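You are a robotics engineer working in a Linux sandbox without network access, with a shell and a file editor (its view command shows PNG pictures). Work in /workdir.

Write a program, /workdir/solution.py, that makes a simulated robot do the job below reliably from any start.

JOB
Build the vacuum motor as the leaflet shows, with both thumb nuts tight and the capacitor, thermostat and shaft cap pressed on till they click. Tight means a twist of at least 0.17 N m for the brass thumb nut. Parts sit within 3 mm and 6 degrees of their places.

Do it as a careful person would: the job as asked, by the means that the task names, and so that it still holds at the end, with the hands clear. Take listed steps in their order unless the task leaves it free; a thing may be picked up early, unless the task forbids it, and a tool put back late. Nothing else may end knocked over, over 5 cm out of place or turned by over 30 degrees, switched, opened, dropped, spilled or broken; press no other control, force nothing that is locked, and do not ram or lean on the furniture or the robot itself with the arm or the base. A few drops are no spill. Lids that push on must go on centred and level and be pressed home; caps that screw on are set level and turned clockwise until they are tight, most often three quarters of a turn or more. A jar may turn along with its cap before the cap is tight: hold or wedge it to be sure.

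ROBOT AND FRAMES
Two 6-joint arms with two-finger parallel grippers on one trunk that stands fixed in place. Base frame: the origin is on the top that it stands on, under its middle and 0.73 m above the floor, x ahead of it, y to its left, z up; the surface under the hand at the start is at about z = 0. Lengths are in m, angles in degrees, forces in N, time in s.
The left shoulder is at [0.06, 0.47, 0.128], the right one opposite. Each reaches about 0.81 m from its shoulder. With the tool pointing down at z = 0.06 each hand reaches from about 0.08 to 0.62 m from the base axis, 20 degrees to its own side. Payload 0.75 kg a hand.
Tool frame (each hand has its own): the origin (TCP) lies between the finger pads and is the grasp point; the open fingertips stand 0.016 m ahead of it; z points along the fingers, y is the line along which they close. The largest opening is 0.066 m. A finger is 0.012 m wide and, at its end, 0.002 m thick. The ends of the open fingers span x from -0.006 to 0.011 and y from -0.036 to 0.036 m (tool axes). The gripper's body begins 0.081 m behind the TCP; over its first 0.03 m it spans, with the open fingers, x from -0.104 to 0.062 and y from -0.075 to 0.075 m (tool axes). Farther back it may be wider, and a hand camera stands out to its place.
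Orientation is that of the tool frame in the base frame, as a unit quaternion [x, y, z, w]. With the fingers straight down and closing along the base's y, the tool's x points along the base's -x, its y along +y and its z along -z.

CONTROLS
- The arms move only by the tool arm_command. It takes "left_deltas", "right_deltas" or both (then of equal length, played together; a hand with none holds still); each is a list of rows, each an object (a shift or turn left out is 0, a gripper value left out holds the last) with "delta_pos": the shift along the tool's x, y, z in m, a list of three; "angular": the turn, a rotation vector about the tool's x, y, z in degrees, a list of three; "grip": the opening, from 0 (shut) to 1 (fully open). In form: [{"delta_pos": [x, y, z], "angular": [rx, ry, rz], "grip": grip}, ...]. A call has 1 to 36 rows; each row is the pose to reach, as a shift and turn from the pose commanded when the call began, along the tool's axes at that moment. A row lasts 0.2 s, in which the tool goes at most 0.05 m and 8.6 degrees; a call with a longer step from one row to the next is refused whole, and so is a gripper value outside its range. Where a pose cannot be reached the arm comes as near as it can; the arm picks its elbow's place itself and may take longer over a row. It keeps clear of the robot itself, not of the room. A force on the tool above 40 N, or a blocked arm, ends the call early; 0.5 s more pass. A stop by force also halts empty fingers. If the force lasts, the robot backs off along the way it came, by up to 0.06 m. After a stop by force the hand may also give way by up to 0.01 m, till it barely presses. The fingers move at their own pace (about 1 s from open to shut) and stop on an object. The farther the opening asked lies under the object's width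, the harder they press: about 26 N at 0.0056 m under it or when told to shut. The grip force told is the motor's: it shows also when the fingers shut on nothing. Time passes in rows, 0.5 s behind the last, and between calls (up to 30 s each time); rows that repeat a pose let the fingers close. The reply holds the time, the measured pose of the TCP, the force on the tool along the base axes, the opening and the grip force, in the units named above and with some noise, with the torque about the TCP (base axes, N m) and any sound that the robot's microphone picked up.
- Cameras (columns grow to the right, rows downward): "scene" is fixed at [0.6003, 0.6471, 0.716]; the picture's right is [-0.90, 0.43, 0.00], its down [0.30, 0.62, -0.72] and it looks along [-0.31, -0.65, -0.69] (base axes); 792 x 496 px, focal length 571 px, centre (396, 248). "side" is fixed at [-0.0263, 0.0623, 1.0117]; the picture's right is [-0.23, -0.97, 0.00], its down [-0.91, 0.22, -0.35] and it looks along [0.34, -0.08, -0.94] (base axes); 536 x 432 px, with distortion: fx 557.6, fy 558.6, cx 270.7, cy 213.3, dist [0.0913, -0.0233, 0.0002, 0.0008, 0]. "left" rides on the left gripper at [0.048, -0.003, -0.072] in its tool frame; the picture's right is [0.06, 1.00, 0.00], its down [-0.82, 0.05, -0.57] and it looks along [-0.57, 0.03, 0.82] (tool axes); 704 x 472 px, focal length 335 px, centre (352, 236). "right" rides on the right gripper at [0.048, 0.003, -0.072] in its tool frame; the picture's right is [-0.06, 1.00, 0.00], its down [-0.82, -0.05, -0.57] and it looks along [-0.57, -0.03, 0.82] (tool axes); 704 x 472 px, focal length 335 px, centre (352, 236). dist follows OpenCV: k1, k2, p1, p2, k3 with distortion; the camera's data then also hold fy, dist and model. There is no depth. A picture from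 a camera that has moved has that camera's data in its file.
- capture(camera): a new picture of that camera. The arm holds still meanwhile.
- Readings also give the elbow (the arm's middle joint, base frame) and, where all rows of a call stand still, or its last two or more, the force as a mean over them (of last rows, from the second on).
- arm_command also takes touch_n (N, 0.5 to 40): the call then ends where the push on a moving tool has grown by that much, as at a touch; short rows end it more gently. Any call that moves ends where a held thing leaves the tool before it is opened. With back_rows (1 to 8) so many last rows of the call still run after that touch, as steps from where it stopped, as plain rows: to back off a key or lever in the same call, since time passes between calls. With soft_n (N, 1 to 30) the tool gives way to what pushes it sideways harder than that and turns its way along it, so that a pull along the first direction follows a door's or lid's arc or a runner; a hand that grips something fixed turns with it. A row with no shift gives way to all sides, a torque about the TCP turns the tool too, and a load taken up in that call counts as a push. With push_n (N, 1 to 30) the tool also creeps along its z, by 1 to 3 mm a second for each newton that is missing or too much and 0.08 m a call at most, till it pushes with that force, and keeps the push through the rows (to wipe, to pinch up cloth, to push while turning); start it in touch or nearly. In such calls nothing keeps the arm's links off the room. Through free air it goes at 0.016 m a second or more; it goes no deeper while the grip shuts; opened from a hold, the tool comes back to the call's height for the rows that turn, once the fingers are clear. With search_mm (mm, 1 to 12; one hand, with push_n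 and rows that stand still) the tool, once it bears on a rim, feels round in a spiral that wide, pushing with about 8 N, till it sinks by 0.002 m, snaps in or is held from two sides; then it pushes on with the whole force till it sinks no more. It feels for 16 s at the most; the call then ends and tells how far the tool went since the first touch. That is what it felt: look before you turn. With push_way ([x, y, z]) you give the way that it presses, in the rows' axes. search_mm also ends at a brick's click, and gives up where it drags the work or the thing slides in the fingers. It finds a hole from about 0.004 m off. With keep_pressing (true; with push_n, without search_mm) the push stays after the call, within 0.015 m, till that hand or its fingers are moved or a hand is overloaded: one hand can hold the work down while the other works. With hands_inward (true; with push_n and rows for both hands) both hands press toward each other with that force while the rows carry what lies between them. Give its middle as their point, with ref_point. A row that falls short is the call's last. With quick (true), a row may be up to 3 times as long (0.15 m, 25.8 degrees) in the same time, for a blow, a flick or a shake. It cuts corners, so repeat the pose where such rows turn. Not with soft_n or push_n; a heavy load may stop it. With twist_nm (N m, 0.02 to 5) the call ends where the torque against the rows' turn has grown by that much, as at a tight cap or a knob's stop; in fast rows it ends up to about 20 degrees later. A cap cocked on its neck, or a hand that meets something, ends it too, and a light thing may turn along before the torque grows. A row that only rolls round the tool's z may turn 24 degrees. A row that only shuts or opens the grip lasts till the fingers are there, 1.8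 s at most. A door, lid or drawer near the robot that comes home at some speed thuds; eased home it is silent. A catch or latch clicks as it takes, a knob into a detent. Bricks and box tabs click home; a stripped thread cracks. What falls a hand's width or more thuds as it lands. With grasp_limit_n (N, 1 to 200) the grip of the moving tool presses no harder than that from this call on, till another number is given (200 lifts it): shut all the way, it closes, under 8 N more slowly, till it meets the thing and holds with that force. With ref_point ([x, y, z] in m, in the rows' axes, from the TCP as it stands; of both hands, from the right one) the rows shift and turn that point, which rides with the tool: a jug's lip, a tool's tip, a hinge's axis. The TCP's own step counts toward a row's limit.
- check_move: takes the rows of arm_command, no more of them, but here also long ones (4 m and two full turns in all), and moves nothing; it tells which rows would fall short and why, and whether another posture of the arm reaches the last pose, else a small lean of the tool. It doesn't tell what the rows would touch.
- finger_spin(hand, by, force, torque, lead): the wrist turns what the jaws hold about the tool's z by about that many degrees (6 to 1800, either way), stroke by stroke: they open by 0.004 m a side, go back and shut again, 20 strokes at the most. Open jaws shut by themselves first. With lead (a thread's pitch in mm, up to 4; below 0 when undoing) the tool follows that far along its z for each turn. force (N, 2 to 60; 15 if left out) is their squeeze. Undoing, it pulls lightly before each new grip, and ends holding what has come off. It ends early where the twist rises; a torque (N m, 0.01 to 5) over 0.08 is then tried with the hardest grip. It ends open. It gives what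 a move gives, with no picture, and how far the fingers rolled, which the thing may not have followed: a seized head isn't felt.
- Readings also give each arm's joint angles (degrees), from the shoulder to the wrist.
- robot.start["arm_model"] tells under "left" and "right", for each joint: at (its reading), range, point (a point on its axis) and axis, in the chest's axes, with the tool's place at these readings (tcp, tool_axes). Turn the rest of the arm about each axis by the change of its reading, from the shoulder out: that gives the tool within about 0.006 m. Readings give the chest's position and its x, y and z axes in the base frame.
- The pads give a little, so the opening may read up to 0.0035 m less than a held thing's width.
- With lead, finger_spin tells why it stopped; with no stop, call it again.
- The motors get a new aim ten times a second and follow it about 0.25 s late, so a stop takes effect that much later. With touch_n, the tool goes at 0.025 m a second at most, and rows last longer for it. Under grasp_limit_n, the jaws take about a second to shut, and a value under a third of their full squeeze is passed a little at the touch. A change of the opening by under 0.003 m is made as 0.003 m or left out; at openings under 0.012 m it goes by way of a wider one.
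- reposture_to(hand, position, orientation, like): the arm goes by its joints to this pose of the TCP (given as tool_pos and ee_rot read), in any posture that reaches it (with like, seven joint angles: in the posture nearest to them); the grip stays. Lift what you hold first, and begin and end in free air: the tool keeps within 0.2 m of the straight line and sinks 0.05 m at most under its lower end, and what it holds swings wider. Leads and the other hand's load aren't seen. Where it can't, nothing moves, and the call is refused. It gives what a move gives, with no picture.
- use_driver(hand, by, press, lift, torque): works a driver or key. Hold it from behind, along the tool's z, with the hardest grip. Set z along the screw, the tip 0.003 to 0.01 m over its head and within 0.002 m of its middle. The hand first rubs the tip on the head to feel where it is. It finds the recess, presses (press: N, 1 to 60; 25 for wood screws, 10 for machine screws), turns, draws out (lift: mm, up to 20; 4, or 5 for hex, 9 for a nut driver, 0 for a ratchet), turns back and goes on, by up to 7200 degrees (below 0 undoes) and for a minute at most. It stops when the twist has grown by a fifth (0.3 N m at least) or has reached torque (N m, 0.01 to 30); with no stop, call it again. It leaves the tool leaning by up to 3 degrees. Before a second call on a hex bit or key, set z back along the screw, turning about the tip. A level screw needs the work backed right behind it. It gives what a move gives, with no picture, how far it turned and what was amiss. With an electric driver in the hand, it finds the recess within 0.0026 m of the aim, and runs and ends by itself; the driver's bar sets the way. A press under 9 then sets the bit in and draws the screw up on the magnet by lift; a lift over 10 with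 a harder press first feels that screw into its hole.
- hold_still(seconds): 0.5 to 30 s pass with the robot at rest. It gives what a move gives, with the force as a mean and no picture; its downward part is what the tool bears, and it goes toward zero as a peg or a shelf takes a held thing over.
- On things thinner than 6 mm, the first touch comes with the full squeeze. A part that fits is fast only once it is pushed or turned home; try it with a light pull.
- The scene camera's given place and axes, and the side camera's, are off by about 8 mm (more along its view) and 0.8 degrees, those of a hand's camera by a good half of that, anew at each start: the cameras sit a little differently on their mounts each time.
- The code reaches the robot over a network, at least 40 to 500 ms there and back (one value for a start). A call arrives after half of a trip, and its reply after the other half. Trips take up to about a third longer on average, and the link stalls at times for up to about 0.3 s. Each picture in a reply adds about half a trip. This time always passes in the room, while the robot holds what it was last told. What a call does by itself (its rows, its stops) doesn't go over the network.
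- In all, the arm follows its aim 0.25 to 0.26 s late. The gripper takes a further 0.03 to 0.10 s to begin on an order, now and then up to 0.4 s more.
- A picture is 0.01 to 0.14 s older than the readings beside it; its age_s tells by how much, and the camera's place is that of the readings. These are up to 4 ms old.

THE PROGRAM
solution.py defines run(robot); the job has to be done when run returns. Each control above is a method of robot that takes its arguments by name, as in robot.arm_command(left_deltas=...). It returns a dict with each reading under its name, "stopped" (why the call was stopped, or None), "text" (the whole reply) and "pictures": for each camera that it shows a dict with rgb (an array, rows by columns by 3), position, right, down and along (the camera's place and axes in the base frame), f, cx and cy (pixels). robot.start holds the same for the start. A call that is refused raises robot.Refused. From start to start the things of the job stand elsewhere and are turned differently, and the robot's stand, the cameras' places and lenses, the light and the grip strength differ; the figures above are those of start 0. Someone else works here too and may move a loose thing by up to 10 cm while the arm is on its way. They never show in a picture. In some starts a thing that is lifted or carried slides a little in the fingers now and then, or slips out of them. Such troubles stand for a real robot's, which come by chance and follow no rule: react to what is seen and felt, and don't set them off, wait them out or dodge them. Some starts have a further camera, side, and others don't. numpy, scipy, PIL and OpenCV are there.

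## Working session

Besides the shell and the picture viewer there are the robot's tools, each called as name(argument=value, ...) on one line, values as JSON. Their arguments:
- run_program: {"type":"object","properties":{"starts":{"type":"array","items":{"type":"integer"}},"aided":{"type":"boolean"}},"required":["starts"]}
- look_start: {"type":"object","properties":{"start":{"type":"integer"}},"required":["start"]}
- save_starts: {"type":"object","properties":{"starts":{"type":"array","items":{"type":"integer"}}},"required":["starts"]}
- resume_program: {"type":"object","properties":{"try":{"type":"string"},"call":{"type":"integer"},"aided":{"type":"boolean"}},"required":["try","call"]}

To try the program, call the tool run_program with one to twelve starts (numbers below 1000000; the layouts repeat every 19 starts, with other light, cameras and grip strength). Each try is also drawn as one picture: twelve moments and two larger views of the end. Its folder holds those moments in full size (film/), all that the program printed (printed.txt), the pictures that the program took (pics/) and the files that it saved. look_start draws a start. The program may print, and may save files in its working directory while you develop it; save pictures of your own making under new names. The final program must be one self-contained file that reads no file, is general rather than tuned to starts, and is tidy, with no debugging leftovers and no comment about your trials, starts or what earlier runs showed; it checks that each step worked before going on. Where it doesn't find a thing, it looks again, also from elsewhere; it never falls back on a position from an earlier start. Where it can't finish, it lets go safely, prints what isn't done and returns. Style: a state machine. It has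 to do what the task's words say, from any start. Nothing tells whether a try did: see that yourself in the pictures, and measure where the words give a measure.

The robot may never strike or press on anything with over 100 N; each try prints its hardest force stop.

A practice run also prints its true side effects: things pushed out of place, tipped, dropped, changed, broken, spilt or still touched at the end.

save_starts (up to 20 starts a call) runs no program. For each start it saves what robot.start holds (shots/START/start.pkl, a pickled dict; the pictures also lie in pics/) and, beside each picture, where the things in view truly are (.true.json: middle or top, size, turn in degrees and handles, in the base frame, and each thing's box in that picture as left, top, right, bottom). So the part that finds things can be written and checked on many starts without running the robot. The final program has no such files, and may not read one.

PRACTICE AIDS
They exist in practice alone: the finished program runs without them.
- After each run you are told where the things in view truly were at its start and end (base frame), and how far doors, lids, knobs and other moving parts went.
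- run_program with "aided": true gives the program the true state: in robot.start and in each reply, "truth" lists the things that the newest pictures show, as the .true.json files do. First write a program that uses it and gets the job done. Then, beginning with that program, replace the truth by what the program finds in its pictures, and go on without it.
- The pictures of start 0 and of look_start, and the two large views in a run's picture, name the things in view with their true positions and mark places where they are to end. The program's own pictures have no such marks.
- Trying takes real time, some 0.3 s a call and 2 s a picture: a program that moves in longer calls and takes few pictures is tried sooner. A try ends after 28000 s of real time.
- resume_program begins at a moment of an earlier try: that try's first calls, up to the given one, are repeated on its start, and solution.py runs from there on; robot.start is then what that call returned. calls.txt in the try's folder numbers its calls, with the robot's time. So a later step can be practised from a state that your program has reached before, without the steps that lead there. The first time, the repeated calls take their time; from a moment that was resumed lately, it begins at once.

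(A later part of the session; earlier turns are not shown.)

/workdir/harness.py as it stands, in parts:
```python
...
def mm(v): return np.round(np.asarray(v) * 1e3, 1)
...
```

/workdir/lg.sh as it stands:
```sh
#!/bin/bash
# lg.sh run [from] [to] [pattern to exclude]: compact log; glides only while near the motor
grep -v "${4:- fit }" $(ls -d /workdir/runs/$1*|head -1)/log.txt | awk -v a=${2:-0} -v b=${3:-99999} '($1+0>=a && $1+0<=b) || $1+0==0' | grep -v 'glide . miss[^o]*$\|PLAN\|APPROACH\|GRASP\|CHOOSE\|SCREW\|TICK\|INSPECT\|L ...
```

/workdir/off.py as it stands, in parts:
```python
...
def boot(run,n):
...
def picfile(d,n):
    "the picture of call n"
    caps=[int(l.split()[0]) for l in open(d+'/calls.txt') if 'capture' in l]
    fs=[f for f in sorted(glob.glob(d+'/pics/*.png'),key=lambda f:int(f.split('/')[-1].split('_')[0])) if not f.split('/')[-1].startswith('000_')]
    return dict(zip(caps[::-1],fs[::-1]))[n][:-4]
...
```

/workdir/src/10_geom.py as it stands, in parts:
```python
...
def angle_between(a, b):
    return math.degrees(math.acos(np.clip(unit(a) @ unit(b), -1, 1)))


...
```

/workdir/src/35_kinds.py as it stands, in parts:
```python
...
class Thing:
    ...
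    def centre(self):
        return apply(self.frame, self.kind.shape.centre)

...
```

run_program(starts=[73,88,92,93,94,95,96,97,98,99,100,101])

```text
start 73: the program ran to its end; ended at 2298 s after 1230 calls; force stops 0; side effects: none; picture: runs/049_start73/film.png
truly, at the start (base frame, m): motor housing middle [0.364, 0.051, 0.092], turned -177.0 degrees; ball bearing middle [0.249, -0.047, 0.018], turned -29.0 degrees; ball bearing middle [0.156, -0.015, 0.012], turned -123.0 degrees; long steel spacer middle [0.279, 0.397, 0.028], turned 59.0 degrees; short nylon spacer middle [0.24, 0.013, 0.022], turned -122.0 degrees; long steel spacer middle [0.141, 0.278, 0.016], turned -89.0 degrees; short nylon spacer middle [0.334, -0.267, 0.022], turned 173.0 degrees; field coil middle [0.31, 0.315, 0.03], turned -90.0 degrees; armature middle [0.279, 0.229, 0.031], turned -100.0 degrees; brush plate middle [0.41, 0.255, 0.029], turned -90.0 degrees; carbon brush middle [0.44, -0.071, 0.021], turned 177.0 degrees; carbon brush middle [0.316, -0.162, 0.021], turned 127.0 degrees; end bracket middle [0.385, -0.11, 0.019], turned -90.0 degrees; cooling fan middle [0.268, -0.28, 0.024], turned -163.0 degrees; brass thumb nut middle [0.374, -0.276, 0.023], turned -12.0 degrees; brass thumb nut middle [0.267, -0.335, 0.023], turned 177.0 degrees
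truly, at the end (base frame, m): motor housing middle [0.362, 0.054, 0.092], turned -178.0 degrees; ball bearing middle [0.362, 0.054, 0.062], turned -73.0 degrees; long steel spacer middle [0.324, 0.052, 0.072], turned -88.0 degrees; short nylon spacer middle [0.401, 0.055, 0.142], turned -95.0 degrees; long steel spacer middle [0.4, 0.056, 0.072], turned 140.0 degrees; short nylon spacer middle [0.325, 0.053, 0.142], turned -163.0 degrees; field coil middle [0.362, 0.054, 0.099], turned 2.0 degrees; armature middle [0.362, 0.054, 0.124], turned 45.0 degrees; brush plate middle [0.363, 0.055, 0.127], turned -178.0 degrees; carbon brush middle [0.362, 0.087, 0.142], turned 2.0 degrees; carbon brush middle [0.364, 0.023, 0.142], turned -178.0 degrees; end bracket middle [0.363, 0.054, 0.159], turned 2.0 degrees; cooling fan middle [0.363, 0.054, 0.182], turned 91.0 degrees; brass thumb nut middle [0.4, 0.055, 0.169], turned 65.0 degrees; brass thumb nut middle [0.324, 0.053, 0.169], turned -144.0 degrees; red shaft cap middle [0.362, 0.054, 0.202], turned 24.0 degrees
TROUBLE 119 capacitor grasp the arm was stopped
The motor is built; the thumb nuts took 0.33 and 0.34 N m.
calls 1230 t 2297.6

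start 88: the program ran to its end; ended at 1961 s after 1115 calls; force stops 0; side effects: none; picture: runs/049_start88/film.png
truly, at the start (base frame, m): motor housing middle [0.32, -0.01, 0.092], turned -90.0 degrees; ball bearing middle [0.193, -0.014, 0.006], turned -62.0 degrees; ball bearing middle [0.208, -0.139, 0.013], turned 110.0 degrees; long steel spacer middle [0.246, 0.253, 0.028], turned 127.0 degrees; short nylon spacer middle [0.329, -0.404, 0.01], turned 86.0 degrees; long steel spacer middle [0.192, 0.364, 0.016], turned 12.0 degrees; short nylon spacer middle [0.496, -0.313, 0.022], turned 179.0 degrees; field coil middle [0.448, 0.326, 0.03], turned 163.0 degrees; armature middle [0.456, 0.011, 0.031], turned -169.0 degrees; brush plate middle [0.451, 0.174, 0.029], turned -97.0 degrees; carbon brush middle [0.318, 0.19, 0.021], turned 124.0 degrees; carbon brush middle [0.377, -0.227, 0.021], turned -9.0 degrees; end bracket middle [0.468, -0.125, 0.019], turned 92.0 degrees; cooling fan middle [0.402, -0.4, 0.02], turned 173.0 degrees; brass thumb nut middle [0.476, -0.268, 0.023], turned 161.0 degrees; brass thumb nut middle [0.376, -0.288, 0.023], turned -132.0 degrees
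truly, at the end (base frame, m): motor housing middle [0.322, -0.01, 0.092], turned -91.0 degrees; ball bearing middle [0.322, -0.01, 0.062], turned -106.0 degrees; ball bearing middle [0.322, -0.01, 0.164], turned 1.0 degrees; long steel spacer middle [0.323, 0.028, 0.072], turned -138.0 degrees; long steel spacer middle [0.322, -0.047, 0.072], turned -108.0 degrees; short nylon spacer middle [0.322, 0.028, 0.142], turned -115.0 degrees; field coil middle [0.322, -0.009, 0.099], turned 89.0 degrees; armature middle [0.322, -0.01, 0.124], turned 66.0 degrees; brush plate middle [0.322, -0.01, 0.127], turned -91.0 degrees; carbon brush middle [0.291, -0.01, 0.142], turned 89.0 degrees; carbon brush middle [0.355, -0.011, 0.142], turned -90.0 degrees; end bracket middle [0.322, -0.009, 0.159], turned 89.0 degrees; cooling fan middle [0.322, -0.01, 0.182], turned -47.0 degrees; brass thumb nut middle [0.321, -0.048, 0.169], turned -179.0 degrees; brass thumb nut middle [0.322, 0.028, 0.169], turned -58.0 degrees; red shaft cap middle [0.322, -0.01, 0.202], turned -91.0 degrees
TROUBLE 246 steel spacer bring the part slipped
TROUBLE 639 thumb nut approach the part is not where it was
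The motor is built; the thumb nuts took 0.33 and 0.29 N m.
calls 1115 t 1961.3

start 92: the program ran to its end; ended at 2376 s after 1285 calls; force stops 0; side effects: none; picture: runs/049_start92/film.png
truly, at the start (base frame, m): motor housing middle [0.364, 0.051, 0.092], turned -177.0 degrees; ball bearing middle [0.249, -0.047, 0.018], turned -29.0 degrees; ball bearing middle [0.156, -0.015, 0.012], turned -123.0 degrees; long steel spacer middle [0.279, 0.397, 0.028], turned 59.0 degrees; short nylon spacer middle [0.24, 0.013, 0.022], turned -122.0 degrees; long steel spacer middle [0.141, 0.278, 0.016], turned -89.0 degrees; short nylon spacer middle [0.334, -0.267, 0.022], turned 173.0 degrees; field coil middle [0.31, 0.315, 0.03], turned -90.0 degrees; armature middle [0.279, 0.229, 0.031], turned -100.0 degrees; brush plate middle [0.41, 0.255, 0.029], turned -90.0 degrees; carbon brush middle [0.44, -0.071, 0.021], turned 177.0 degrees; carbon brush middle [0.316, -0.162, 0.021], turned 127.0 degrees; end bracket middle [0.385, -0.11, 0.019], turned -90.0 degrees; cooling fan middle [0.268, -0.28, 0.024], turned -163.0 degrees; brass thumb nut middle [0.374, -0.276, 0.023], turned -12.0 degrees; brass thumb nut middle [0.267, -0.335, 0.023], turned 177.0 degrees
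truly, at the end (base frame, m): motor housing middle [0.364, 0.051, 0.092], turned -178.0 degrees; ball bearing middle [0.365, 0.051, 0.062], turned -71.0 degrees; ball bearing middle [0.365, 0.052, 0.164], turned 36.0 degrees; long steel spacer middle [0.326, 0.05, 0.072], turned -79.0 degrees; short nylon spacer middle [0.402, 0.052, 0.142], turned -95.0 degrees; long steel spacer middle [0.403, 0.052, 0.072], turned 141.0 degrees; short nylon spacer middle [0.326, 0.05, 0.142], turned -164.0 degrees; field coil middle [0.364, 0.051, 0.099], turned 2.0 degrees; armature middle [0.365, 0.052, 0.124], turned 46.0 degrees; brush plate middle [0.364, 0.052, 0.127], turned -178.0 degrees; carbon brush middle [0.363, 0.084, 0.142], turned 2.0 degrees; carbon brush middle [0.366, 0.021, 0.142], turned -178.0 degrees; end bracket middle [0.365, 0.052, 0.159], turned 2.0 degrees; cooling fan middle [0.365, 0.052, 0.182], turned -87.0 degrees; brass thumb nut middle [0.402, 0.053, 0.169], turned 89.0 degrees; brass thumb nut middle [0.326, 0.05, 0.169], turned -180.0 degrees
TROUBLE 1161 fan bring the part slipped
The motor is built; the thumb nuts took 0.28 and 0.31 N m.
calls 1285 t 2376.0

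start 93: the program ran to its end; ended at 1205 s after 601 calls; force stops 0; side effects: none; picture: runs/049_start93/film.png
truly, at the start (base frame, m): motor housing middle [0.32, -0.01, 0.092], turned -90.0 degrees; ball bearing middle [0.354, 0.232, 0.018], turned -73.0 degrees; ball bearing middle [0.208, 0.012, 0.013], turned 95.0 degrees; long steel spacer middle [0.327, 0.363, 0.028], turned 124.0 degrees; short nylon spacer middle [0.237, -0.222, 0.022], turned 1.0 degrees; long steel spacer middle [0.265, 0.337, 0.028], turned -148.0 degrees; short nylon spacer middle [0.202, -0.116, 0.01], turned 32.0 degrees; field coil middle [0.429, 0.335, 0.03], turned -53.0 degrees; armature middle [0.324, 0.159, 0.031], turned -175.0 degrees; brush plate middle [0.46, 0.205, 0.029], turned -90.0 degrees; carbon brush middle [0.51, -0.201, 0.021], turned -174.0 degrees; carbon brush middle [0.453, -0.07, 0.021], turned 173.0 degrees; end bracket middle [0.456, 0.035, 0.019], turned -107.0 degrees; cooling fan middle [0.322, -0.386, 0.024], turned -178.0 degrees; brass thumb nut middle [0.269, -0.186, 0.023], turned -107.0 degrees; brass thumb nut middle [0.377, -0.243, 0.023], turned 133.0 degrees
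truly, at the end (base frame, m): motor housing middle [0.32, -0.01, 0.092], turned -90.0 degrees; ball bearing middle [0.354, 0.232, 0.018], turned -73.0 degrees; ball bearing middle [0.208, 0.013, 0.013], turned 95.0 degrees; long steel spacer middle [0.32, 0.39, 0.008], turned -174.0 degrees; short nylon spacer middle [0.237, -0.222, 0.022], turned 1.0 degrees; long steel spacer middle [0.265, 0.337, 0.028], turned -148.0 degrees; short nylon spacer middle [0.202, -0.116, 0.01], turned 32.0 degrees; field coil middle [0.429, 0.335, 0.03], turned -53.0 degrees; armature middle [0.312, 0.158, 0.031], turned -175.0 degrees; brush plate middle [0.46, 0.205, 0.029], turned -90.0 degrees; carbon brush middle [0.51, -0.201, 0.021], turned -174.0 degrees; carbon brush middle [0.453, -0.07, 0.021], turned 173.0 degrees; end bracket middle [0.456, 0.035, 0.019], turned -107.0 degrees; cooling fan middle [0.322, -0.386, 0.024], turned -178.0 degrees; brass thumb nut middle [0.269, -0.186, 0.023], turned -107.0 degrees; brass thumb nut middle [0.377, -0.243, 0.023], turned 133.0 degrees
TROUBLE 59 thermostat approach the part is not where it was
TROUBLE 116 thermostat approach the part is not where it was
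TROUBLE 171 thermostat plan no grasp was found
TROUBLE 226 thermostat plan no grasp was found
TROUBLE 273 thermostat approach the part is not where it was
TROUBLE 326 thermostat plan no grasp was found
TROUBLE 371 thermostat study the part is not where it was
TROUBLE 465 thermostat plan no grasp was found
TROUBLE 512 thermostat plan no grasp was found
TROUBLE 585 thermostat click the part does not click
Stopped, since the part does not click. Not fitted: thermostat, capacitor, bearing, steel spacer, steel spacer, field coil, armature, brush plate, brush, brush, nylon spacer, nylon spacer, end bracket, thumb nut, thumb nut, bearing, fan, shaft cap.
calls 601 t 1204.5

start 94: the program ran to its end; ended at 1901 s after 1140 calls; force stops 0; side effects: none; picture: runs/049_start94/film.png
truly, at the start (base frame, m): motor housing middle [0.32, 0.09, 0.092], turned -90.0 degrees; ball bearing middle [0.233, 0.23, 0.018], turned -117.0 degrees; ball bearing middle [0.381, -0.152, 0.018], turned -9.0 degrees; long steel spacer middle [0.204, 0.273, 0.016], turned -54.0 degrees; short nylon spacer middle [0.202, -0.176, 0.01], turned -2.0 degrees; long steel spacer middle [0.181, 0.33, 0.016], turned -133.0 degrees; short nylon spacer middle [0.392, -0.235, 0.022], turned -3.0 degrees; field coil middle [0.416, 0.466, 0.03], turned 126.0 degrees; armature middle [0.44, 0.068, 0.031], turned -138.0 degrees; brush plate middle [0.46, 0.305, 0.029], turned -90.0 degrees; carbon brush middle [0.331, -0.12, 0.021], turned 24.0 degrees; carbon brush middle [0.499, 0.05, 0.021], turned -12.0 degrees; end bracket middle [0.435, -0.06, 0.019], turned -90.0 degrees; cooling fan middle [0.463, -0.167, 0.024], turned -145.0 degrees; brass thumb nut middle [0.223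, -0.116, 0.023], turned 67.0 degrees; brass thumb nut middle [0.324, -0.271, 0.023], turned -15.0 degrees
truly, at the end (base frame, m): motor housing middle [0.32, 0.089, 0.092], turned -91.0 degrees; ball bearing middle [0.32, 0.089, 0.062], turned -149.0 degrees; ball bearing middle [0.32, 0.089, 0.164], turned 112.0 degrees; long steel spacer middle [0.32, 0.128, 0.072], turned 61.0 degrees; short nylon spacer middle [0.321, 0.127, 0.142], turned -6.0 degrees; long steel spacer middle [0.32, 0.051, 0.072], turned 161.0 degrees; short nylon spacer middle [0.32, 0.051, 0.142], turned 18.0 degrees; field coil middle [0.321, 0.088, 0.099], turned 90.0 degrees; armature middle [0.32, 0.089, 0.124], turned -25.0 degrees; brush plate middle [0.32, 0.089, 0.127], turned -90.0 degrees; carbon brush middle [0.288, 0.089, 0.142], turned 90.0 degrees; carbon brush middle [0.352, 0.088, 0.142], turned -90.0 degrees; end bracket middle [0.32, 0.089, 0.159], turned -90.0 degrees; cooling fan middle [0.32, 0.089, 0.182], turned 4.0 degrees; brass thumb nut middle [0.321, 0.127, 0.169], turned 85.0 degrees; brass thumb nut middle [0.32, 0.051, 0.169], turned 31.0 degrees
The motor is built; the thumb nuts took 0.29 and 0.32 N m.
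calls 1140 t 1901.4

start 95: the program ran to its end; ended at 1764 s after 1056 calls; force stops 0; side effects: none; picture: runs/049_start95/film.png
truly, at the start (base frame, m): motor housing middle [0.32, -0.01, 0.092], turned -90.0 degrees; ball bearing middle [0.201, 0.069, 0.006], turned 59.0 degrees; ball bearing middle [0.335, -0.269, 0.018], turned -4.0 degrees; long steel spacer middle [0.164, 0.183, 0.016], turned -170.0 degrees; short nylon spacer middle [0.385, -0.265, 0.022], turned 82.0 degrees; long steel spacer middle [0.225, 0.331, 0.028], turned 29.0 degrees; short nylon spacer middle [0.205, -0.022, 0.008], turned 90.0 degrees; field coil middle [0.38, 0.355, 0.03], turned -152.0 degrees; armature middle [0.347, 0.14, 0.03], turned 137.0 degrees; brush plate middle [0.46, 0.205, 0.029], turned -90.0 degrees; carbon brush middle [0.367, -0.181, 0.021], turned -65.0 degrees; carbon brush middle [0.482, 0.014, 0.021], turned 124.0 degrees; end bracket middle [0.435, -0.16, 0.019], turned -90.0 degrees; cooling fan middle [0.368, -0.362, 0.024], turned 114.0 degrees; brass thumb nut middle [0.44, -0.28, 0.023], turned -44.0 degrees; brass thumb nut middle [0.495, -0.297, 0.023], turned 94.0 degrees
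truly, at the end (base frame, m): motor housing middle [0.322, -0.011, 0.092], turned -92.0 degrees; ball bearing middle [0.322, -0.011, 0.062], turned 75.0 degrees; ball bearing middle [0.322, -0.011, 0.164], turned 10.0 degrees; long steel spacer middle [0.323, 0.026, 0.072], turned -71.0 degrees; short nylon spacer middle [0.32, -0.049, 0.142], turned 102.0 degrees; long steel spacer middle [0.32, -0.05, 0.072], turned 122.0 degrees; short nylon spacer middle [0.322, 0.026, 0.142], turned -137.0 degrees; field coil middle [0.322, -0.012, 0.099], turned 88.0 degrees; armature middle [0.322, -0.011, 0.124], turned -4.0 degrees; brush plate middle [0.321, -0.012, 0.127], turned -92.0 degrees; carbon brush middle [0.29, -0.01, 0.142], turned 88.0 degrees; carbon brush middle [0.354, -0.013, 0.142], turned -93.0 degrees; end bracket middle [0.322, -0.011, 0.159], turned -93.0 degrees; cooling fan middle [0.322, -0.011, 0.182], turned 133.0 degrees; brass thumb nut middle [0.323, 0.027, 0.169], turned -15.0 degrees; brass thumb nut middle [0.32, -0.049, 0.169], turned 70.0 degrees
The motor is built; the thumb nuts took 0.33 and 0.32 N m.
calls 1056 t 1764.4

start 96: the program ran to its end; ended at 1754 s after 1091 calls; force stops 0; side effects: none; picture: runs/049_start96/film.png
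truly, at the start (base frame, m): motor housing middle [0.27, -0.01, 0.092], turned -90.0 degrees; ball bearing middle [0.158, -0.193, 0.013], turned -160.0 degrees; ball bearing middle [0.155, -0.026, 0.012], turned 162.0 degrees; long steel spacer middle [0.238, 0.392, 0.016], turned 98.0 degrees; short nylon spacer middle [0.155, -0.247, 0.01], turned -107.0 degrees; long steel spacer middle [0.132, 0.336, 0.016], turned -179.0 degrees; short nylon spacer middle [0.366, -0.295, 0.022], turned -13.0 degrees; field coil middle [0.341, 0.307, 0.03], turned -19.0 degrees; armature middle [0.442, 0.053, 0.031], turned 163.0 degrees; brush plate middle [0.41, 0.205, 0.029], turned -90.0 degrees; carbon brush middle [0.454, -0.006, 0.021], turned -5.0 degrees; carbon brush middle [0.306, -0.125, 0.021], turned -165.0 degrees; end bracket middle [0.405, -0.118, 0.019], turned -73.0 degrees; cooling fan middle [0.298, -0.389, 0.024], turned 42.0 degrees; brass thumb nut middle [0.225, -0.169, 0.023], turned 87.0 degrees; brass thumb nut middle [0.411, -0.25, 0.023], turned -48.0 degrees
truly, at the end (base frame, m): motor housing middle [0.27, -0.01, 0.092], turned -91.0 degrees; ball bearing middle [0.27, -0.009, 0.164], turned 85.0 degrees; ball bearing middle [0.271, -0.01, 0.062], turned 164.0 degrees; long steel spacer middle [0.269, -0.048, 0.072], turned -72.0 degrees; short nylon spacer middle [0.271, 0.029, 0.142], turned 153.0 degrees; long steel spacer middle [0.271, 0.029, 0.072], turned -81.0 degrees; short nylon spacer middle [0.27, -0.047, 0.142], turned 13.0 degrees; field coil middle [0.27, -0.01, 0.099], turned -91.0 degrees; armature middle [0.271, -0.009, 0.124], turned -35.0 degrees; brush plate middle [0.27, -0.01, 0.127], turned -91.0 degrees; carbon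 brush middle [0.303, -0.01, 0.142], turned -91.0 degrees; carbon brush middle [0.239, -0.009, 0.142], turned 89.0 degrees; end bracket middle [0.27, -0.009, 0.159], turned -92.0 degrees; cooling fan middle [0.27, -0.009, 0.182], turned 91.0 degrees; brass thumb nut middle [0.271, 0.028, 0.169], turned 103.0 degrees; brass thumb nut middle [0.27, -0.048, 0.169], turned -11.0 degrees
The motor is built; the thumb nuts took 0.25 and 0.28 N m.
calls 1091 t 1753.6

start 97: the program ran to its end; ended at 2386 s after 1123 calls; force stops 0; side effects: none; picture: runs/049_start97/film.png
truly, at the start (base frame, m): motor housing middle [0.318, 0.085, 0.092], turned -90.0 degrees; ball bearing middle [0.28, 0.214, 0.018], turned -18.0 degrees; ball bearing middle [0.374, -0.283, 0.018], turned 163.0 degrees; long steel spacer middle [0.175, 0.339, 0.016], turned -57.0 degrees; short nylon spacer middle [0.258, -0.179, 0.022], turned 114.0 degrees; long steel spacer middle [0.233, 0.31, 0.028], turned 87.0 degrees; short nylon spacer middle [0.398, -0.225, 0.022], turned 7.0 degrees; field coil middle [0.365, 0.412, 0.03], turned -96.0 degrees; armature middle [0.359, -0.046, 0.031], turned -71.0 degrees; brush plate middle [0.458, 0.3, 0.029], turned -90.0 degrees; carbon brush middle [0.345, 0.279, 0.021], turned -30.0 degrees; carbon brush middle [0.428, -0.134, 0.021], turned -139.0 degrees; end bracket middle [0.471, 0.138, 0.019], turned -107.0 degrees; cooling fan middle [0.331, -0.159, 0.024], turned 30.0 degrees; brass thumb nut middle [0.225, -0.065, 0.023], turned -51.0 degrees; brass thumb nut middle [0.484, -0.182, 0.023], turned 90.0 degrees
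truly, at the end (base frame, m): motor housing middle [0.32, 0.083, 0.092], turned -91.0 degrees; ball bearing middle [0.319, 0.083, 0.062], turned 172.0 degrees; ball bearing middle [0.32, 0.082, 0.164], turned 108.0 degrees; long steel spacer middle [0.319, 0.044, 0.072], turned 112.0 degrees; short nylon spacer middle [0.32, 0.12, 0.142], turned 126.0 degrees; long steel spacer middle [0.321, 0.121, 0.072], turned -176.0 degrees; short nylon spacer middle [0.319, 0.045, 0.142], turned 42.0 degrees; field coil middle [0.32, 0.083, 0.099], turned -91.0 degrees; armature middle [0.32, 0.083, 0.124], turned 133.0 degrees; brush plate middle [0.319, 0.083, 0.127], turned -91.0 degrees; carbon brush middle [0.287, 0.084, 0.142], turned 89.0 degrees; carbon brush middle [0.351, 0.082, 0.142], turned -91.0 degrees; end bracket middle [0.32, 0.082, 0.159], turned -91.0 degrees; cooling fan middle [0.319, 0.082, 0.182], turned 45.0 degrees; brass thumb nut middle [0.32, 0.121, 0.169], turned -44.0 degrees; brass thumb nut middle [0.319, 0.045, 0.169], turned 153.0 degrees
TROUBLE 191 bearing approach the part is not where it was
The motor is built; the thumb nuts took 0.27 and 0.31 N m.
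calls 1123 t 2385.2

start 98: the program ran to its end; ended at 2337 s after 1248 calls; force stops 0; side effects: none; picture: runs/049_start98/film.png
truly, at the start (base frame, m): motor housing middle [0.32, 0.09, 0.092], turned -90.0 degrees; ball bearing middle [0.314, -0.121, 0.018], turned 101.0 degrees; ball bearing middle [0.26, -0.15, 0.018], turned -99.0 degrees; long steel spacer middle [0.199, 0.258, 0.016], turned -114.0 degrees; short nylon spacer middle [0.444, -0.141, 0.022], turned -106.0 degrees; long steel spacer middle [0.215, 0.499, 0.016], turned -164.0 degrees; short nylon spacer middle [0.34, -0.269, 0.022], turned -117.0 degrees; field coil middle [0.392, 0.413, 0.03], turned 44.0 degrees; armature middle [0.344, 0.24, 0.031], turned 171.0 degrees; brush plate middle [0.463, 0.149, 0.029], turned 176.0 degrees; carbon brush middle [0.447, 0.052, 0.021], turned -121.0 degrees; carbon brush middle [0.378, -0.114, 0.021], turned 70.0 degrees; end bracket middle [0.426, -0.039, 0.019], turned -147.0 degrees; cooling fan middle [0.442, -0.214, 0.024], turned 144.0 degrees; brass thumb nut middle [0.361, -0.159, 0.023], turned -90.0 degrees; brass thumb nut middle [0.395, -0.33, 0.011], turned -110.0 degrees
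truly, at the end (base frame, m): motor housing middle [0.32, 0.087, 0.092], turned -91.0 degrees; ball bearing middle [0.32, 0.087, 0.062], turned -15.0 degrees; ball bearing middle [0.32, 0.088, 0.164], turned -87.0 degrees; long steel spacer middle [0.321, 0.125, 0.072], turned 154.0 degrees; short nylon spacer middle [0.32, 0.126, 0.142], turned -1.0 degrees; short nylon spacer middle [0.319, 0.05, 0.142], turned -90.0 degrees; field coil middle [0.32, 0.087, 0.099], turned -91.0 degrees; armature middle [0.32, 0.088, 0.124], turned -25.0 degrees; brush plate middle [0.319, 0.087, 0.127], turned -91.0 degrees; carbon brush middle [0.287, 0.087, 0.142], turned 90.0 degrees; carbon brush middle [0.351, 0.087, 0.142], turned -90.0 degrees; end bracket middle [0.32, 0.088, 0.159], turned -92.0 degrees; cooling fan middle [0.32, 0.088, 0.182], turned 92.0 degrees; brass thumb nut middle [0.32, 0.125, 0.169], turned -44.0 degrees; brass thumb nut middle [0.319, 0.049, 0.169], turned -8.0 degrees; red shaft cap middle [0.32, 0.088, 0.202], turned 74.0 degrees
TROUBLE 856 thumb nut bring the part slipped
The motor is built; the thumb nuts took 0.24 and 0.29 N m.
calls 1248 t 2337.2

start 99: the program ran to its end; ended at 1879 s after 1071 calls; force stops 0; side effects: none; picture: runs/049_start99/film.png
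truly, at the start (base frame, m): motor housing middle [0.317, -0.075, 0.092], turned -89.0 degrees; ball bearing middle [0.18, 0.054, 0.006], turned 131.0 degrees; ball bearing middle [0.244, -0.296, 0.018], turned -76.0 degrees; long steel spacer middle [0.21, 0.128, 0.028], turned -87.0 degrees; short nylon spacer middle [0.288, -0.255, 0.022], turned 29.0 degrees; long steel spacer middle [0.297, 0.211, 0.028], turned -84.0 degrees; short nylon spacer middle [0.349, -0.451, 0.022], turned -30.0 degrees; field coil middle [0.466, 0.259, 0.03], turned -49.0 degrees; armature middle [0.478, 0.014, 0.031], turned 6.0 degrees; brush plate middle [0.401, 0.143, 0.029], turned 90.0 degrees; carbon brush middle [0.454, -0.098, 0.021], turned -71.0 degrees; carbon brush middle [0.332, -0.233, 0.021], turned -147.0 degrees; end bracket middle [0.468, -0.189, 0.019], turned 94.0 degrees; cooling fan middle [0.323, -0.399, 0.024], turned -96.0 degrees; brass thumb nut middle [0.488, -0.401, 0.023], turned 27.0 degrees; brass thumb nut middle [0.339, -0.314, 0.023], turned -105.0 degrees
truly, at the end (base frame, m): motor housing middle [0.318, -0.073, 0.092], turned -90.0 degrees; ball bearing middle [0.318, -0.073, 0.062], turned -59.0 degrees; ball bearing middle [0.317, -0.073, 0.164], turned -69.0 degrees; long steel spacer middle [0.318, -0.034, 0.072], turned -167.0 degrees; short nylon spacer middle [0.318, -0.034, 0.142], turned 65.0 degrees; long steel spacer middle [0.318, -0.111, 0.072], turned -43.0 degrees; short nylon spacer middle [0.317, -0.11, 0.142], turned 3.0 degrees; field coil middle [0.317, -0.074, 0.099], turned -90.0 degrees; armature middle [0.318, -0.073, 0.124], turned 47.0 degrees; brush plate middle [0.317, -0.073, 0.127], turned -91.0 degrees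; carbon brush middle [0.349, -0.074, 0.142], turned -89.0 degrees; carbon brush middle [0.285, -0.073, 0.142], turned 90.0 degrees; end bracket middle [0.317, -0.072, 0.159], turned 89.0 degrees; cooling fan middle [0.317, -0.073, 0.182], turned -91.0 degrees; brass thumb nut middle [0.317, -0.111, 0.169], turned 85.0 degrees; brass thumb nut middle [0.318, -0.035, 0.169], turned -79.0 degrees
The motor is built; the thumb nuts took 0.32 and 0.27 N m.
calls 1071 t 1879.2

start 100: the program ran to its end; ended at 2132 s after 1020 calls; force stops 0; side effects: none; picture: runs/049_start100/film.png
truly, at the start (base frame, m): motor housing middle [0.27, 0.04, 0.092], turned -90.0 degrees; ball bearing middle [0.348, 0.397, 0.018], turned -162.0 degrees; ball bearing middle [0.171, -0.108, 0.018], turned -121.0 degrees; long steel spacer middle [0.209, 0.418, 0.028], turned -21.0 degrees; short nylon spacer middle [0.243, 0.143, 0.022], turned 88.0 degrees; long steel spacer middle [0.129, 0.279, 0.016], turned -130.0 degrees; short nylon spacer middle [0.213, -0.124, 0.022], turned 20.0 degrees; field coil middle [0.31, 0.315, 0.03], turned -90.0 degrees; armature middle [0.4, 0.076, 0.031], turned -160.0 degrees; brush plate middle [0.41, 0.255, 0.029], turned -90.0 degrees; carbon brush middle [0.435, -0.028, 0.021], turned 99.0 degrees; carbon brush middle [0.314, -0.128, 0.021], turned -176.0 degrees; end bracket middle [0.406, -0.16, 0.019], turned 141.0 degrees; cooling fan middle [0.427, -0.273, 0.024], turned -43.0 degrees; brass thumb nut middle [0.226, -0.187, 0.023], turned 35.0 degrees; brass thumb nut middle [0.363, -0.25, 0.023], turned -10.0 degrees
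truly, at the end (base frame, m): motor housing middle [0.271, 0.039, 0.092], turned -90.0 degrees; ball bearing middle [0.271, 0.039, 0.164], turned 149.0 degrees; ball bearing middle [0.272, 0.04, 0.062], turned -45.0 degrees; long steel spacer middle [0.271, 0.001, 0.072], turned 110.0 degrees; short nylon spacer middle [0.272, 0.077, 0.142], turned 53.0 degrees; long steel spacer middle [0.272, 0.077, 0.072], turned -13.0 degrees; short nylon spacer middle [0.271, 0.002, 0.142], turned 30.0 degrees; field coil middle [0.271, 0.04, 0.099], turned -91.0 degrees; armature middle [0.271, 0.04, 0.124], turned -42.0 degrees; brush plate middle [0.271, 0.039, 0.127], turned -91.0 degrees; carbon brush middle [0.304, 0.039, 0.142], turned -90.0 degrees; carbon brush middle [0.24, 0.04, 0.142], turned 90.0 degrees; end bracket middle [0.272, 0.04, 0.159], turned 89.0 degrees; cooling fan middle [0.271, 0.039, 0.182], turned 2.0 degrees; brass thumb nut middle [0.272, 0.077, 0.169], turned 72.0 degrees; brass thumb nut middle [0.271, 0.001, 0.169], turned -3.0 degrees
The motor is built; the thumb nuts took 0.32 and 0.31 N m.
calls 1020 t 2131.9

start 101: the program ran to its end; ended at 2396 s after 1189 calls; force stops 0; side effects: none; picture: runs/049_start101/film.png
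truly, at the start (base frame, m): motor housing middle [0.27, 0.09, 0.092], turned -90.0 degrees; ball bearing middle [0.307, 0.337, 0.018], turned 79.0 degrees; ball bearing middle [0.206, -0.084, 0.018], turned -111.0 degrees; long steel spacer middle [0.242, 0.352, 0.028], turned -179.0 degrees; short nylon spacer middle [0.153, 0.107, 0.01], turned -14.0 degrees; long steel spacer middle [0.173, 0.317, 0.028], turned 123.0 degrees; short nylon spacer middle [0.155, -0.007, 0.01], turned -165.0 degrees; field coil middle [0.354, 0.471, 0.026], turned -4.0 degrees; armature middle [0.291, 0.225, 0.031], turned 18.0 degrees; brush plate middle [0.41, 0.305, 0.029], turned -90.0 degrees; carbon brush middle [0.424, 0.006, 0.021], turned -26.0 degrees; carbon brush middle [0.385, -0.113, 0.021], turned 178.0 degrees; end bracket middle [0.417, 0.113, 0.019], turned -82.0 degrees; cooling fan middle [0.286, -0.218, 0.024], turned -34.0 degrees; brass thumb nut middle [0.215, -0.172, 0.023], turned 87.0 degrees; brass thumb nut middle [0.371, -0.237, 0.023], turned -141.0 degrees
truly, at the end (base frame, m): motor housing middle [0.271, 0.088, 0.092], turned -91.0 degrees; ball bearing middle [0.271, 0.087, 0.164], turned 41.0 degrees; ball bearing middle [0.271, 0.088, 0.062], turned 135.0 degrees; long steel spacer middle [0.271, 0.049, 0.072], turned -44.0 degrees; short nylon spacer middle [0.271, 0.125, 0.142], turned -68.0 degrees; long steel spacer middle [0.272, 0.126, 0.072], turned -128.0 degrees; short nylon spacer middle [0.27, 0.049, 0.142], turned 115.0 degrees; field coil middle [0.271, 0.087, 0.099], turned -90.0 degrees; armature middle [0.271, 0.088, 0.124], turned -2.0 degrees; brush plate middle [0.271, 0.088, 0.127], turned -91.0 degrees; carbon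 brush middle [0.239, 0.089, 0.142], turned 89.0 degrees; carbon brush middle [0.303, 0.088, 0.142], turned -91.0 degrees; end bracket middle [0.271, 0.087, 0.159], turned -91.0 degrees; cooling fan middle [0.271, 0.087, 0.182], turned -93.0 degrees; brass thumb nut middle [0.271, 0.126, 0.169], turned 117.0 degrees; brass thumb nut middle [0.271, 0.05, 0.169], turned -153.0 degrees
TROUBLE 314 armature approach the part is not where it was
The motor is built; the thumb nuts took 0.30 and 0.29 N m.
calls 1189 t 2395.4
```

```bash
cd /workdir; W=170 ./lg.sh 049_start93 0 700 | grep -v '^[0-9]* [0-9]*s off\|RECOVER\|SEARCH' | head -90
```

```text
0 0s SURVEY thermostat cpu2 19:14 59MB
54 86s move left lean 50 15.6 cost 4.5 [244. 108. 12.]
59 124s TROUBLE the part is not where it was
100 179s move left lean 10 15.6 cost 2.4 goal
105 216s seen thermostat q0.49 lead 0.97 n0 at [327.5 363.6 24.2] moved [-2.6 -17.4 10.8] 31deg tilt 0 
108 222s seen thermostat q0.49 lead 1.06 n1 at [327.5 363.6 24.2] moved [-2.6 -17.4 10.8] 31deg tilt 0 
108 222s move left lean 10 15.6 cost 1.6 goal
112 226s seen thermostat q0.52 lead 0.33 n1 at [325. 365.7 35.1] moved [-2.5 2.1 10.9] 1deg tilt 1 
112 226s move left lean 10 15.6 cost 1.7 goal
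116 231s TROUBLE the part is not where it was
159 284s move left lean 135 15.6 cost 5.1 [149. 168. 7.8]
164 321s seen thermostat q1.40 lead 0.06 n0 at [77. 352.3 5.8] moved [0.6 5.8 -4.9] 90deg tilt 90 
167 330s seen thermostat q1.40 lead 0.06 n1 at [77. 352.3 5.8] moved [0.6 5.8 -4.9] 90deg tilt 90 
169 334s seen thermostat q1.40 lead 0.06 n2 at [77. 352.3 5.8] moved [0.6 5.8 -4.9] 90deg tilt 90 
171 337s seen thermostat q1.40 lead 0.06 n3 at [77. 352.3 5.8] moved [0.6 5.8 -4.9] 90deg tilt 90 
171 337s TROUBLE no grasp was found
214 394s move left lean 135 15.6 cost 5.0 [149. 168. 7.8]
219 431s seen thermostat q1.35 lead -0.00 n0 at [76.9 352.7 5.2] moved [0.1 6.4 -5.6] 91deg tilt 89 
222 440s seen thermostat q1.35 lead -0.00 n1 at [76.9 352.7 5.2] moved [0.1 6.4 -5.6] 91deg tilt 89 
224 443s seen thermostat q1.35 lead -0.00 n2 at [76.9 352.7 5.2] moved [0.1 6.4 -5.6] 91deg tilt 89 
226 446s seen thermostat q1.35 lead -0.00 n3 at [76.9 352.7 5.2] moved [0.1 6.4 -5.6] 91deg tilt 89 
226 446s TROUBLE no grasp was found
265 502s move left lean -10 15.6 cost 2.5 goal
269 536s seen thermostat q0.77 lead 0.83 n0 at [326.1 387.8 12.] moved [-5.9 4.7 -1.1] 9deg tilt 39 
269 536s move left lean 30 15.6 cost 2.3 goal
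273 545s TROUBLE the part is not where it was
318 598s move left lean 140 15.6 cost 5.1 [149. 168. 7.8]
323 636s seen thermostat q1.40 lead 0.67 n0 at [77.3 352.2 5.6] moved [0.8 5.3 -5.1] 91deg tilt 89 
326 645s seen thermostat q1.40 lead 0.77 n1 at [77.3 352.2 5.6] moved [0.8 5.3 -5.1] 91deg tilt 89 
326 645s TROUBLE no grasp was found
367 701s STUDY thermostat cpu405 19:43 218MB
371 740s TROUBLE the part is not where it was
454 871s move left lean 135 15.6 cost 5.1 [149. 168. 7.8]
457 907s seen thermostat q1.11 lead 0.10 n0 at [77. 350.9 8.2] moved [1.8 1.5 -2.6] 90deg tilt 89 
461 920s seen thermostat q1.11 lead 0.10 n1 at [77. 350.9 8.2] moved [1.8 1.5 -2.6] 90deg tilt 89 
463 923s seen thermostat q1.11 lead 0.10 n2 at [77. 350.9 8.2] moved [1.8 1.5 -2.6] 90deg tilt 89 
465 926s seen thermostat q1.11 lead 0.16 n3 at [77. 350.9 8.2] moved [1.8 1.5 -2.6] 90deg tilt 89 
465 926s TROUBLE no grasp was found
504 980s move left lean 135 15.6 cost 5.1 [149. 168. 7.8]
509 1018s seen thermostat q0.85 lead 0.25 n0 at [72.4 350.6 5.1] moved [-3.7 4.1 -5.6] 90deg tilt 91 
512 1026s seen thermostat q0.85 lead 0.25 n1 at [72.4 350.6 5.1] moved [-3.7 4.1 -5.6] 90deg tilt 91 
512 1026s TROUBLE no grasp was found
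555 1082s move left lean -10 15.6 cost 2.5 goal
559 1117s seen thermostat q0.51 lead 0.70 n0 at [324.9 386.7 14.7] moved [-2.3 1.4 1.1] 4deg tilt 40 
564 1125s gripped miss [-1. 0.1 -0.4] w10.4
566 1127s CHECK held [-14.4 -1.5 -6.9] [-1. -3.5 0.2] w10.4 SLID
566 1127s BRING thermostat cpu639 19:51 180MB
571 1147s INSERT thermostat cpu640 19:51 180MB
573 1147s CHECK held [-14.8 -1.7 -6.5] [-1.2 -3.5 0.3] w10.4 
573 1147s WATCH [-0.2 -0.1 20.9] [-0. -0.3 0.8] held [-14.8 -1.7 -6.5] [-1.2 -3.5 0.3]
576 1150s CHECK held [-14.6 -1.8 -6.4] [-1.3 -3.8 0.4] w10.3 
576 1150s WATCH [1.1 1.8 14.8] [0.2 -0.5 0.9] held [-14.6 -1.8 -6.4] [-1.3 -3.8 0.4]
579 1157s CLICK thermostat cpu643 19:51 180MB
580 1159s press 12 off [1.7 -2.2 -17.6] [-1.7 0.2 1.6] F[-2.9, 12.8, -2.0] w10.3 
581 1161s press 17 off [2.3 -5.2 -24.6] [-2.2 0. 1.6] F[5.5, -16.1, 7.1] w10.1 
582 1163s press 22 off [2.3 -5.7 -24.7] [-1.8 0. 1.4] F[3.7, -10.4, 8.2] w10.1 
583 1165s press 27 off [2.8 -8. -24.7] [-2. 0.1 1.2] F[1.9, -0.5, 10.3] w10.1 
584 1167s press 32 off [3.1 -8.5 -24.9] [-1.7 -0.1 1.] F[4.1, -8.6, 15.2] w10.1 
585 1169s press 36 off [3. -8.5 -24.9] [-1.6 -0. 0.8] F[4.7, -9.6, 20.6] w10.1 
585 1169s TROUBLE the part does not click
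592 1190s CHECK held [-15.9 -0.6 -6.5] [-0.4 -3.4 -1.3] w10.1 
601 1204s REPORT thermostat cpu644 19:51 180MB
```

View /workdir/runs/049_start93/film.png

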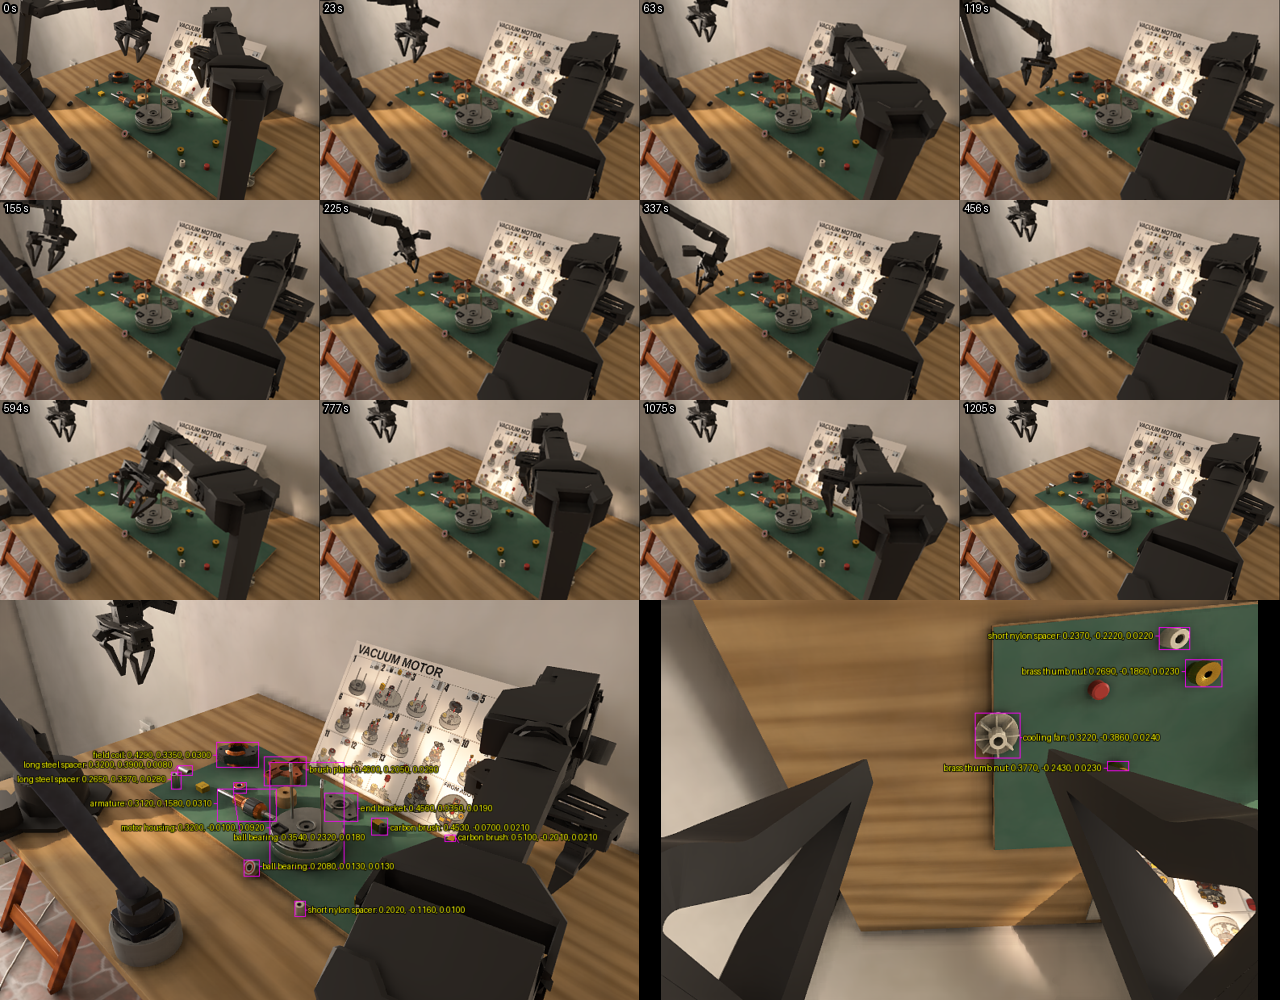

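```bash
cd /workdir && cat > t94.py <<'E'
from off import *
for n in (54,100,159,214,265,318,367,454,504,555):
    m,job,d=boot('049_start93',n)
    print(n,[(t.kind.name[:7],*np.round(t.centre*1e3).astype(int).tolist(),round(m.angle_between(t.frame[:3,2],m.Z))) for t in job.scene.things if t.centre[1]>.27 or t.kind.name=='thermostat'])
print(m.mm(job.scene.mat),job.arms[0].shoulder)
ims=[cv2.imread(picfile(d,n)+'.png') for n in (59,105,164,167,323,559)]
cv2.imwrite('v/a.png',cv2.resize(np.vstack([np.hstack(ims[:3]),np.hstack(ims[3:])]),None,fx=.8,fy=.8,interpolation=cv2.INTER_AREA))
E
python3 t94.py
```

```text
54 [('field c', 431, 335, 29, 0), ('capacit', 298, 287, 19, 90), ('steel s', 329, 366, 28, 0), ('thermos', 173, 330, 8, 90), ('steel s', 265, 334, 28, 0)]
100 [('field c', 430, 336, 29, 0), ('capacit', 298, 287, 19, 89), ('steel s', 266, 336, 28, 1), ('steel s', 326, 363, 28, 1), ('thermos', 330, 381, 13, 31)]
159 [('field c', 429, 337, 29, 1), ('capacit', 297, 287, 19, 90), ('steel s', 328, 365, 28, 0), ('steel s', 264, 337, 28, 1), ('thermos', 76, 347, 11, 179)]
214 [('field c', 428, 338, 30, 0), ('capacit', 298, 288, 19, 90), ('steel s', 265, 338, 28, 0), ('steel s', 332, 374, 16, 0), ('thermos', 77, 346, 11, 180)]
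265 [('field c', 428, 335, 29, 1), ('capacit', 298, 287, 19, 90), ('steel s', 266, 338, 28, 1), ('steel s', 326, 363, 28, 0), ('thermos', 332, 383, 13, 34)]
318 [('field c', 429, 337, 29, 0), ('capacit', 298, 287, 19, 90), ('steel s', 265, 337, 28, 0), ('steel s', 326, 364, 28, 1), ('thermos', 77, 347, 11, 179)]
367 [('field c', 427, 337, 30, 0), ('capacit', 298, 290, 19, 89), ('steel s', 327, 366, 28, 0), ('steel s', 265, 338, 28, 1), ('thermos', 79, 349, 8, 90)]
454 [('field c', 428, 337, 30, 1), ('capacit', 298, 287, 18, 89), ('steel s', 328, 363, 28, 1), ('steel s', 264, 338, 28, 1), ('thermos', 75, 349, 11, 179)]
504 [('field c', 429, 337, 30, 1), ('capacit', 298, 289, 19, 89), ('steel s', 327, 366, 28, 0), ('steel s', 264, 338, 28, 1), ('thermos', 76, 347, 11, 179)]
555 [('field c', 429, 337, 30, 1), ('capacit', 297, 288, 19, 91), ('steel s', 328, 363, 28, 1), ('steel s', 264, 338, 28, 0), ('thermos', 327, 385, 14, 36)]
[[ 217.  -386.9]
 [ 512.3  369.6]] [0.1 0.5 0.1]
```

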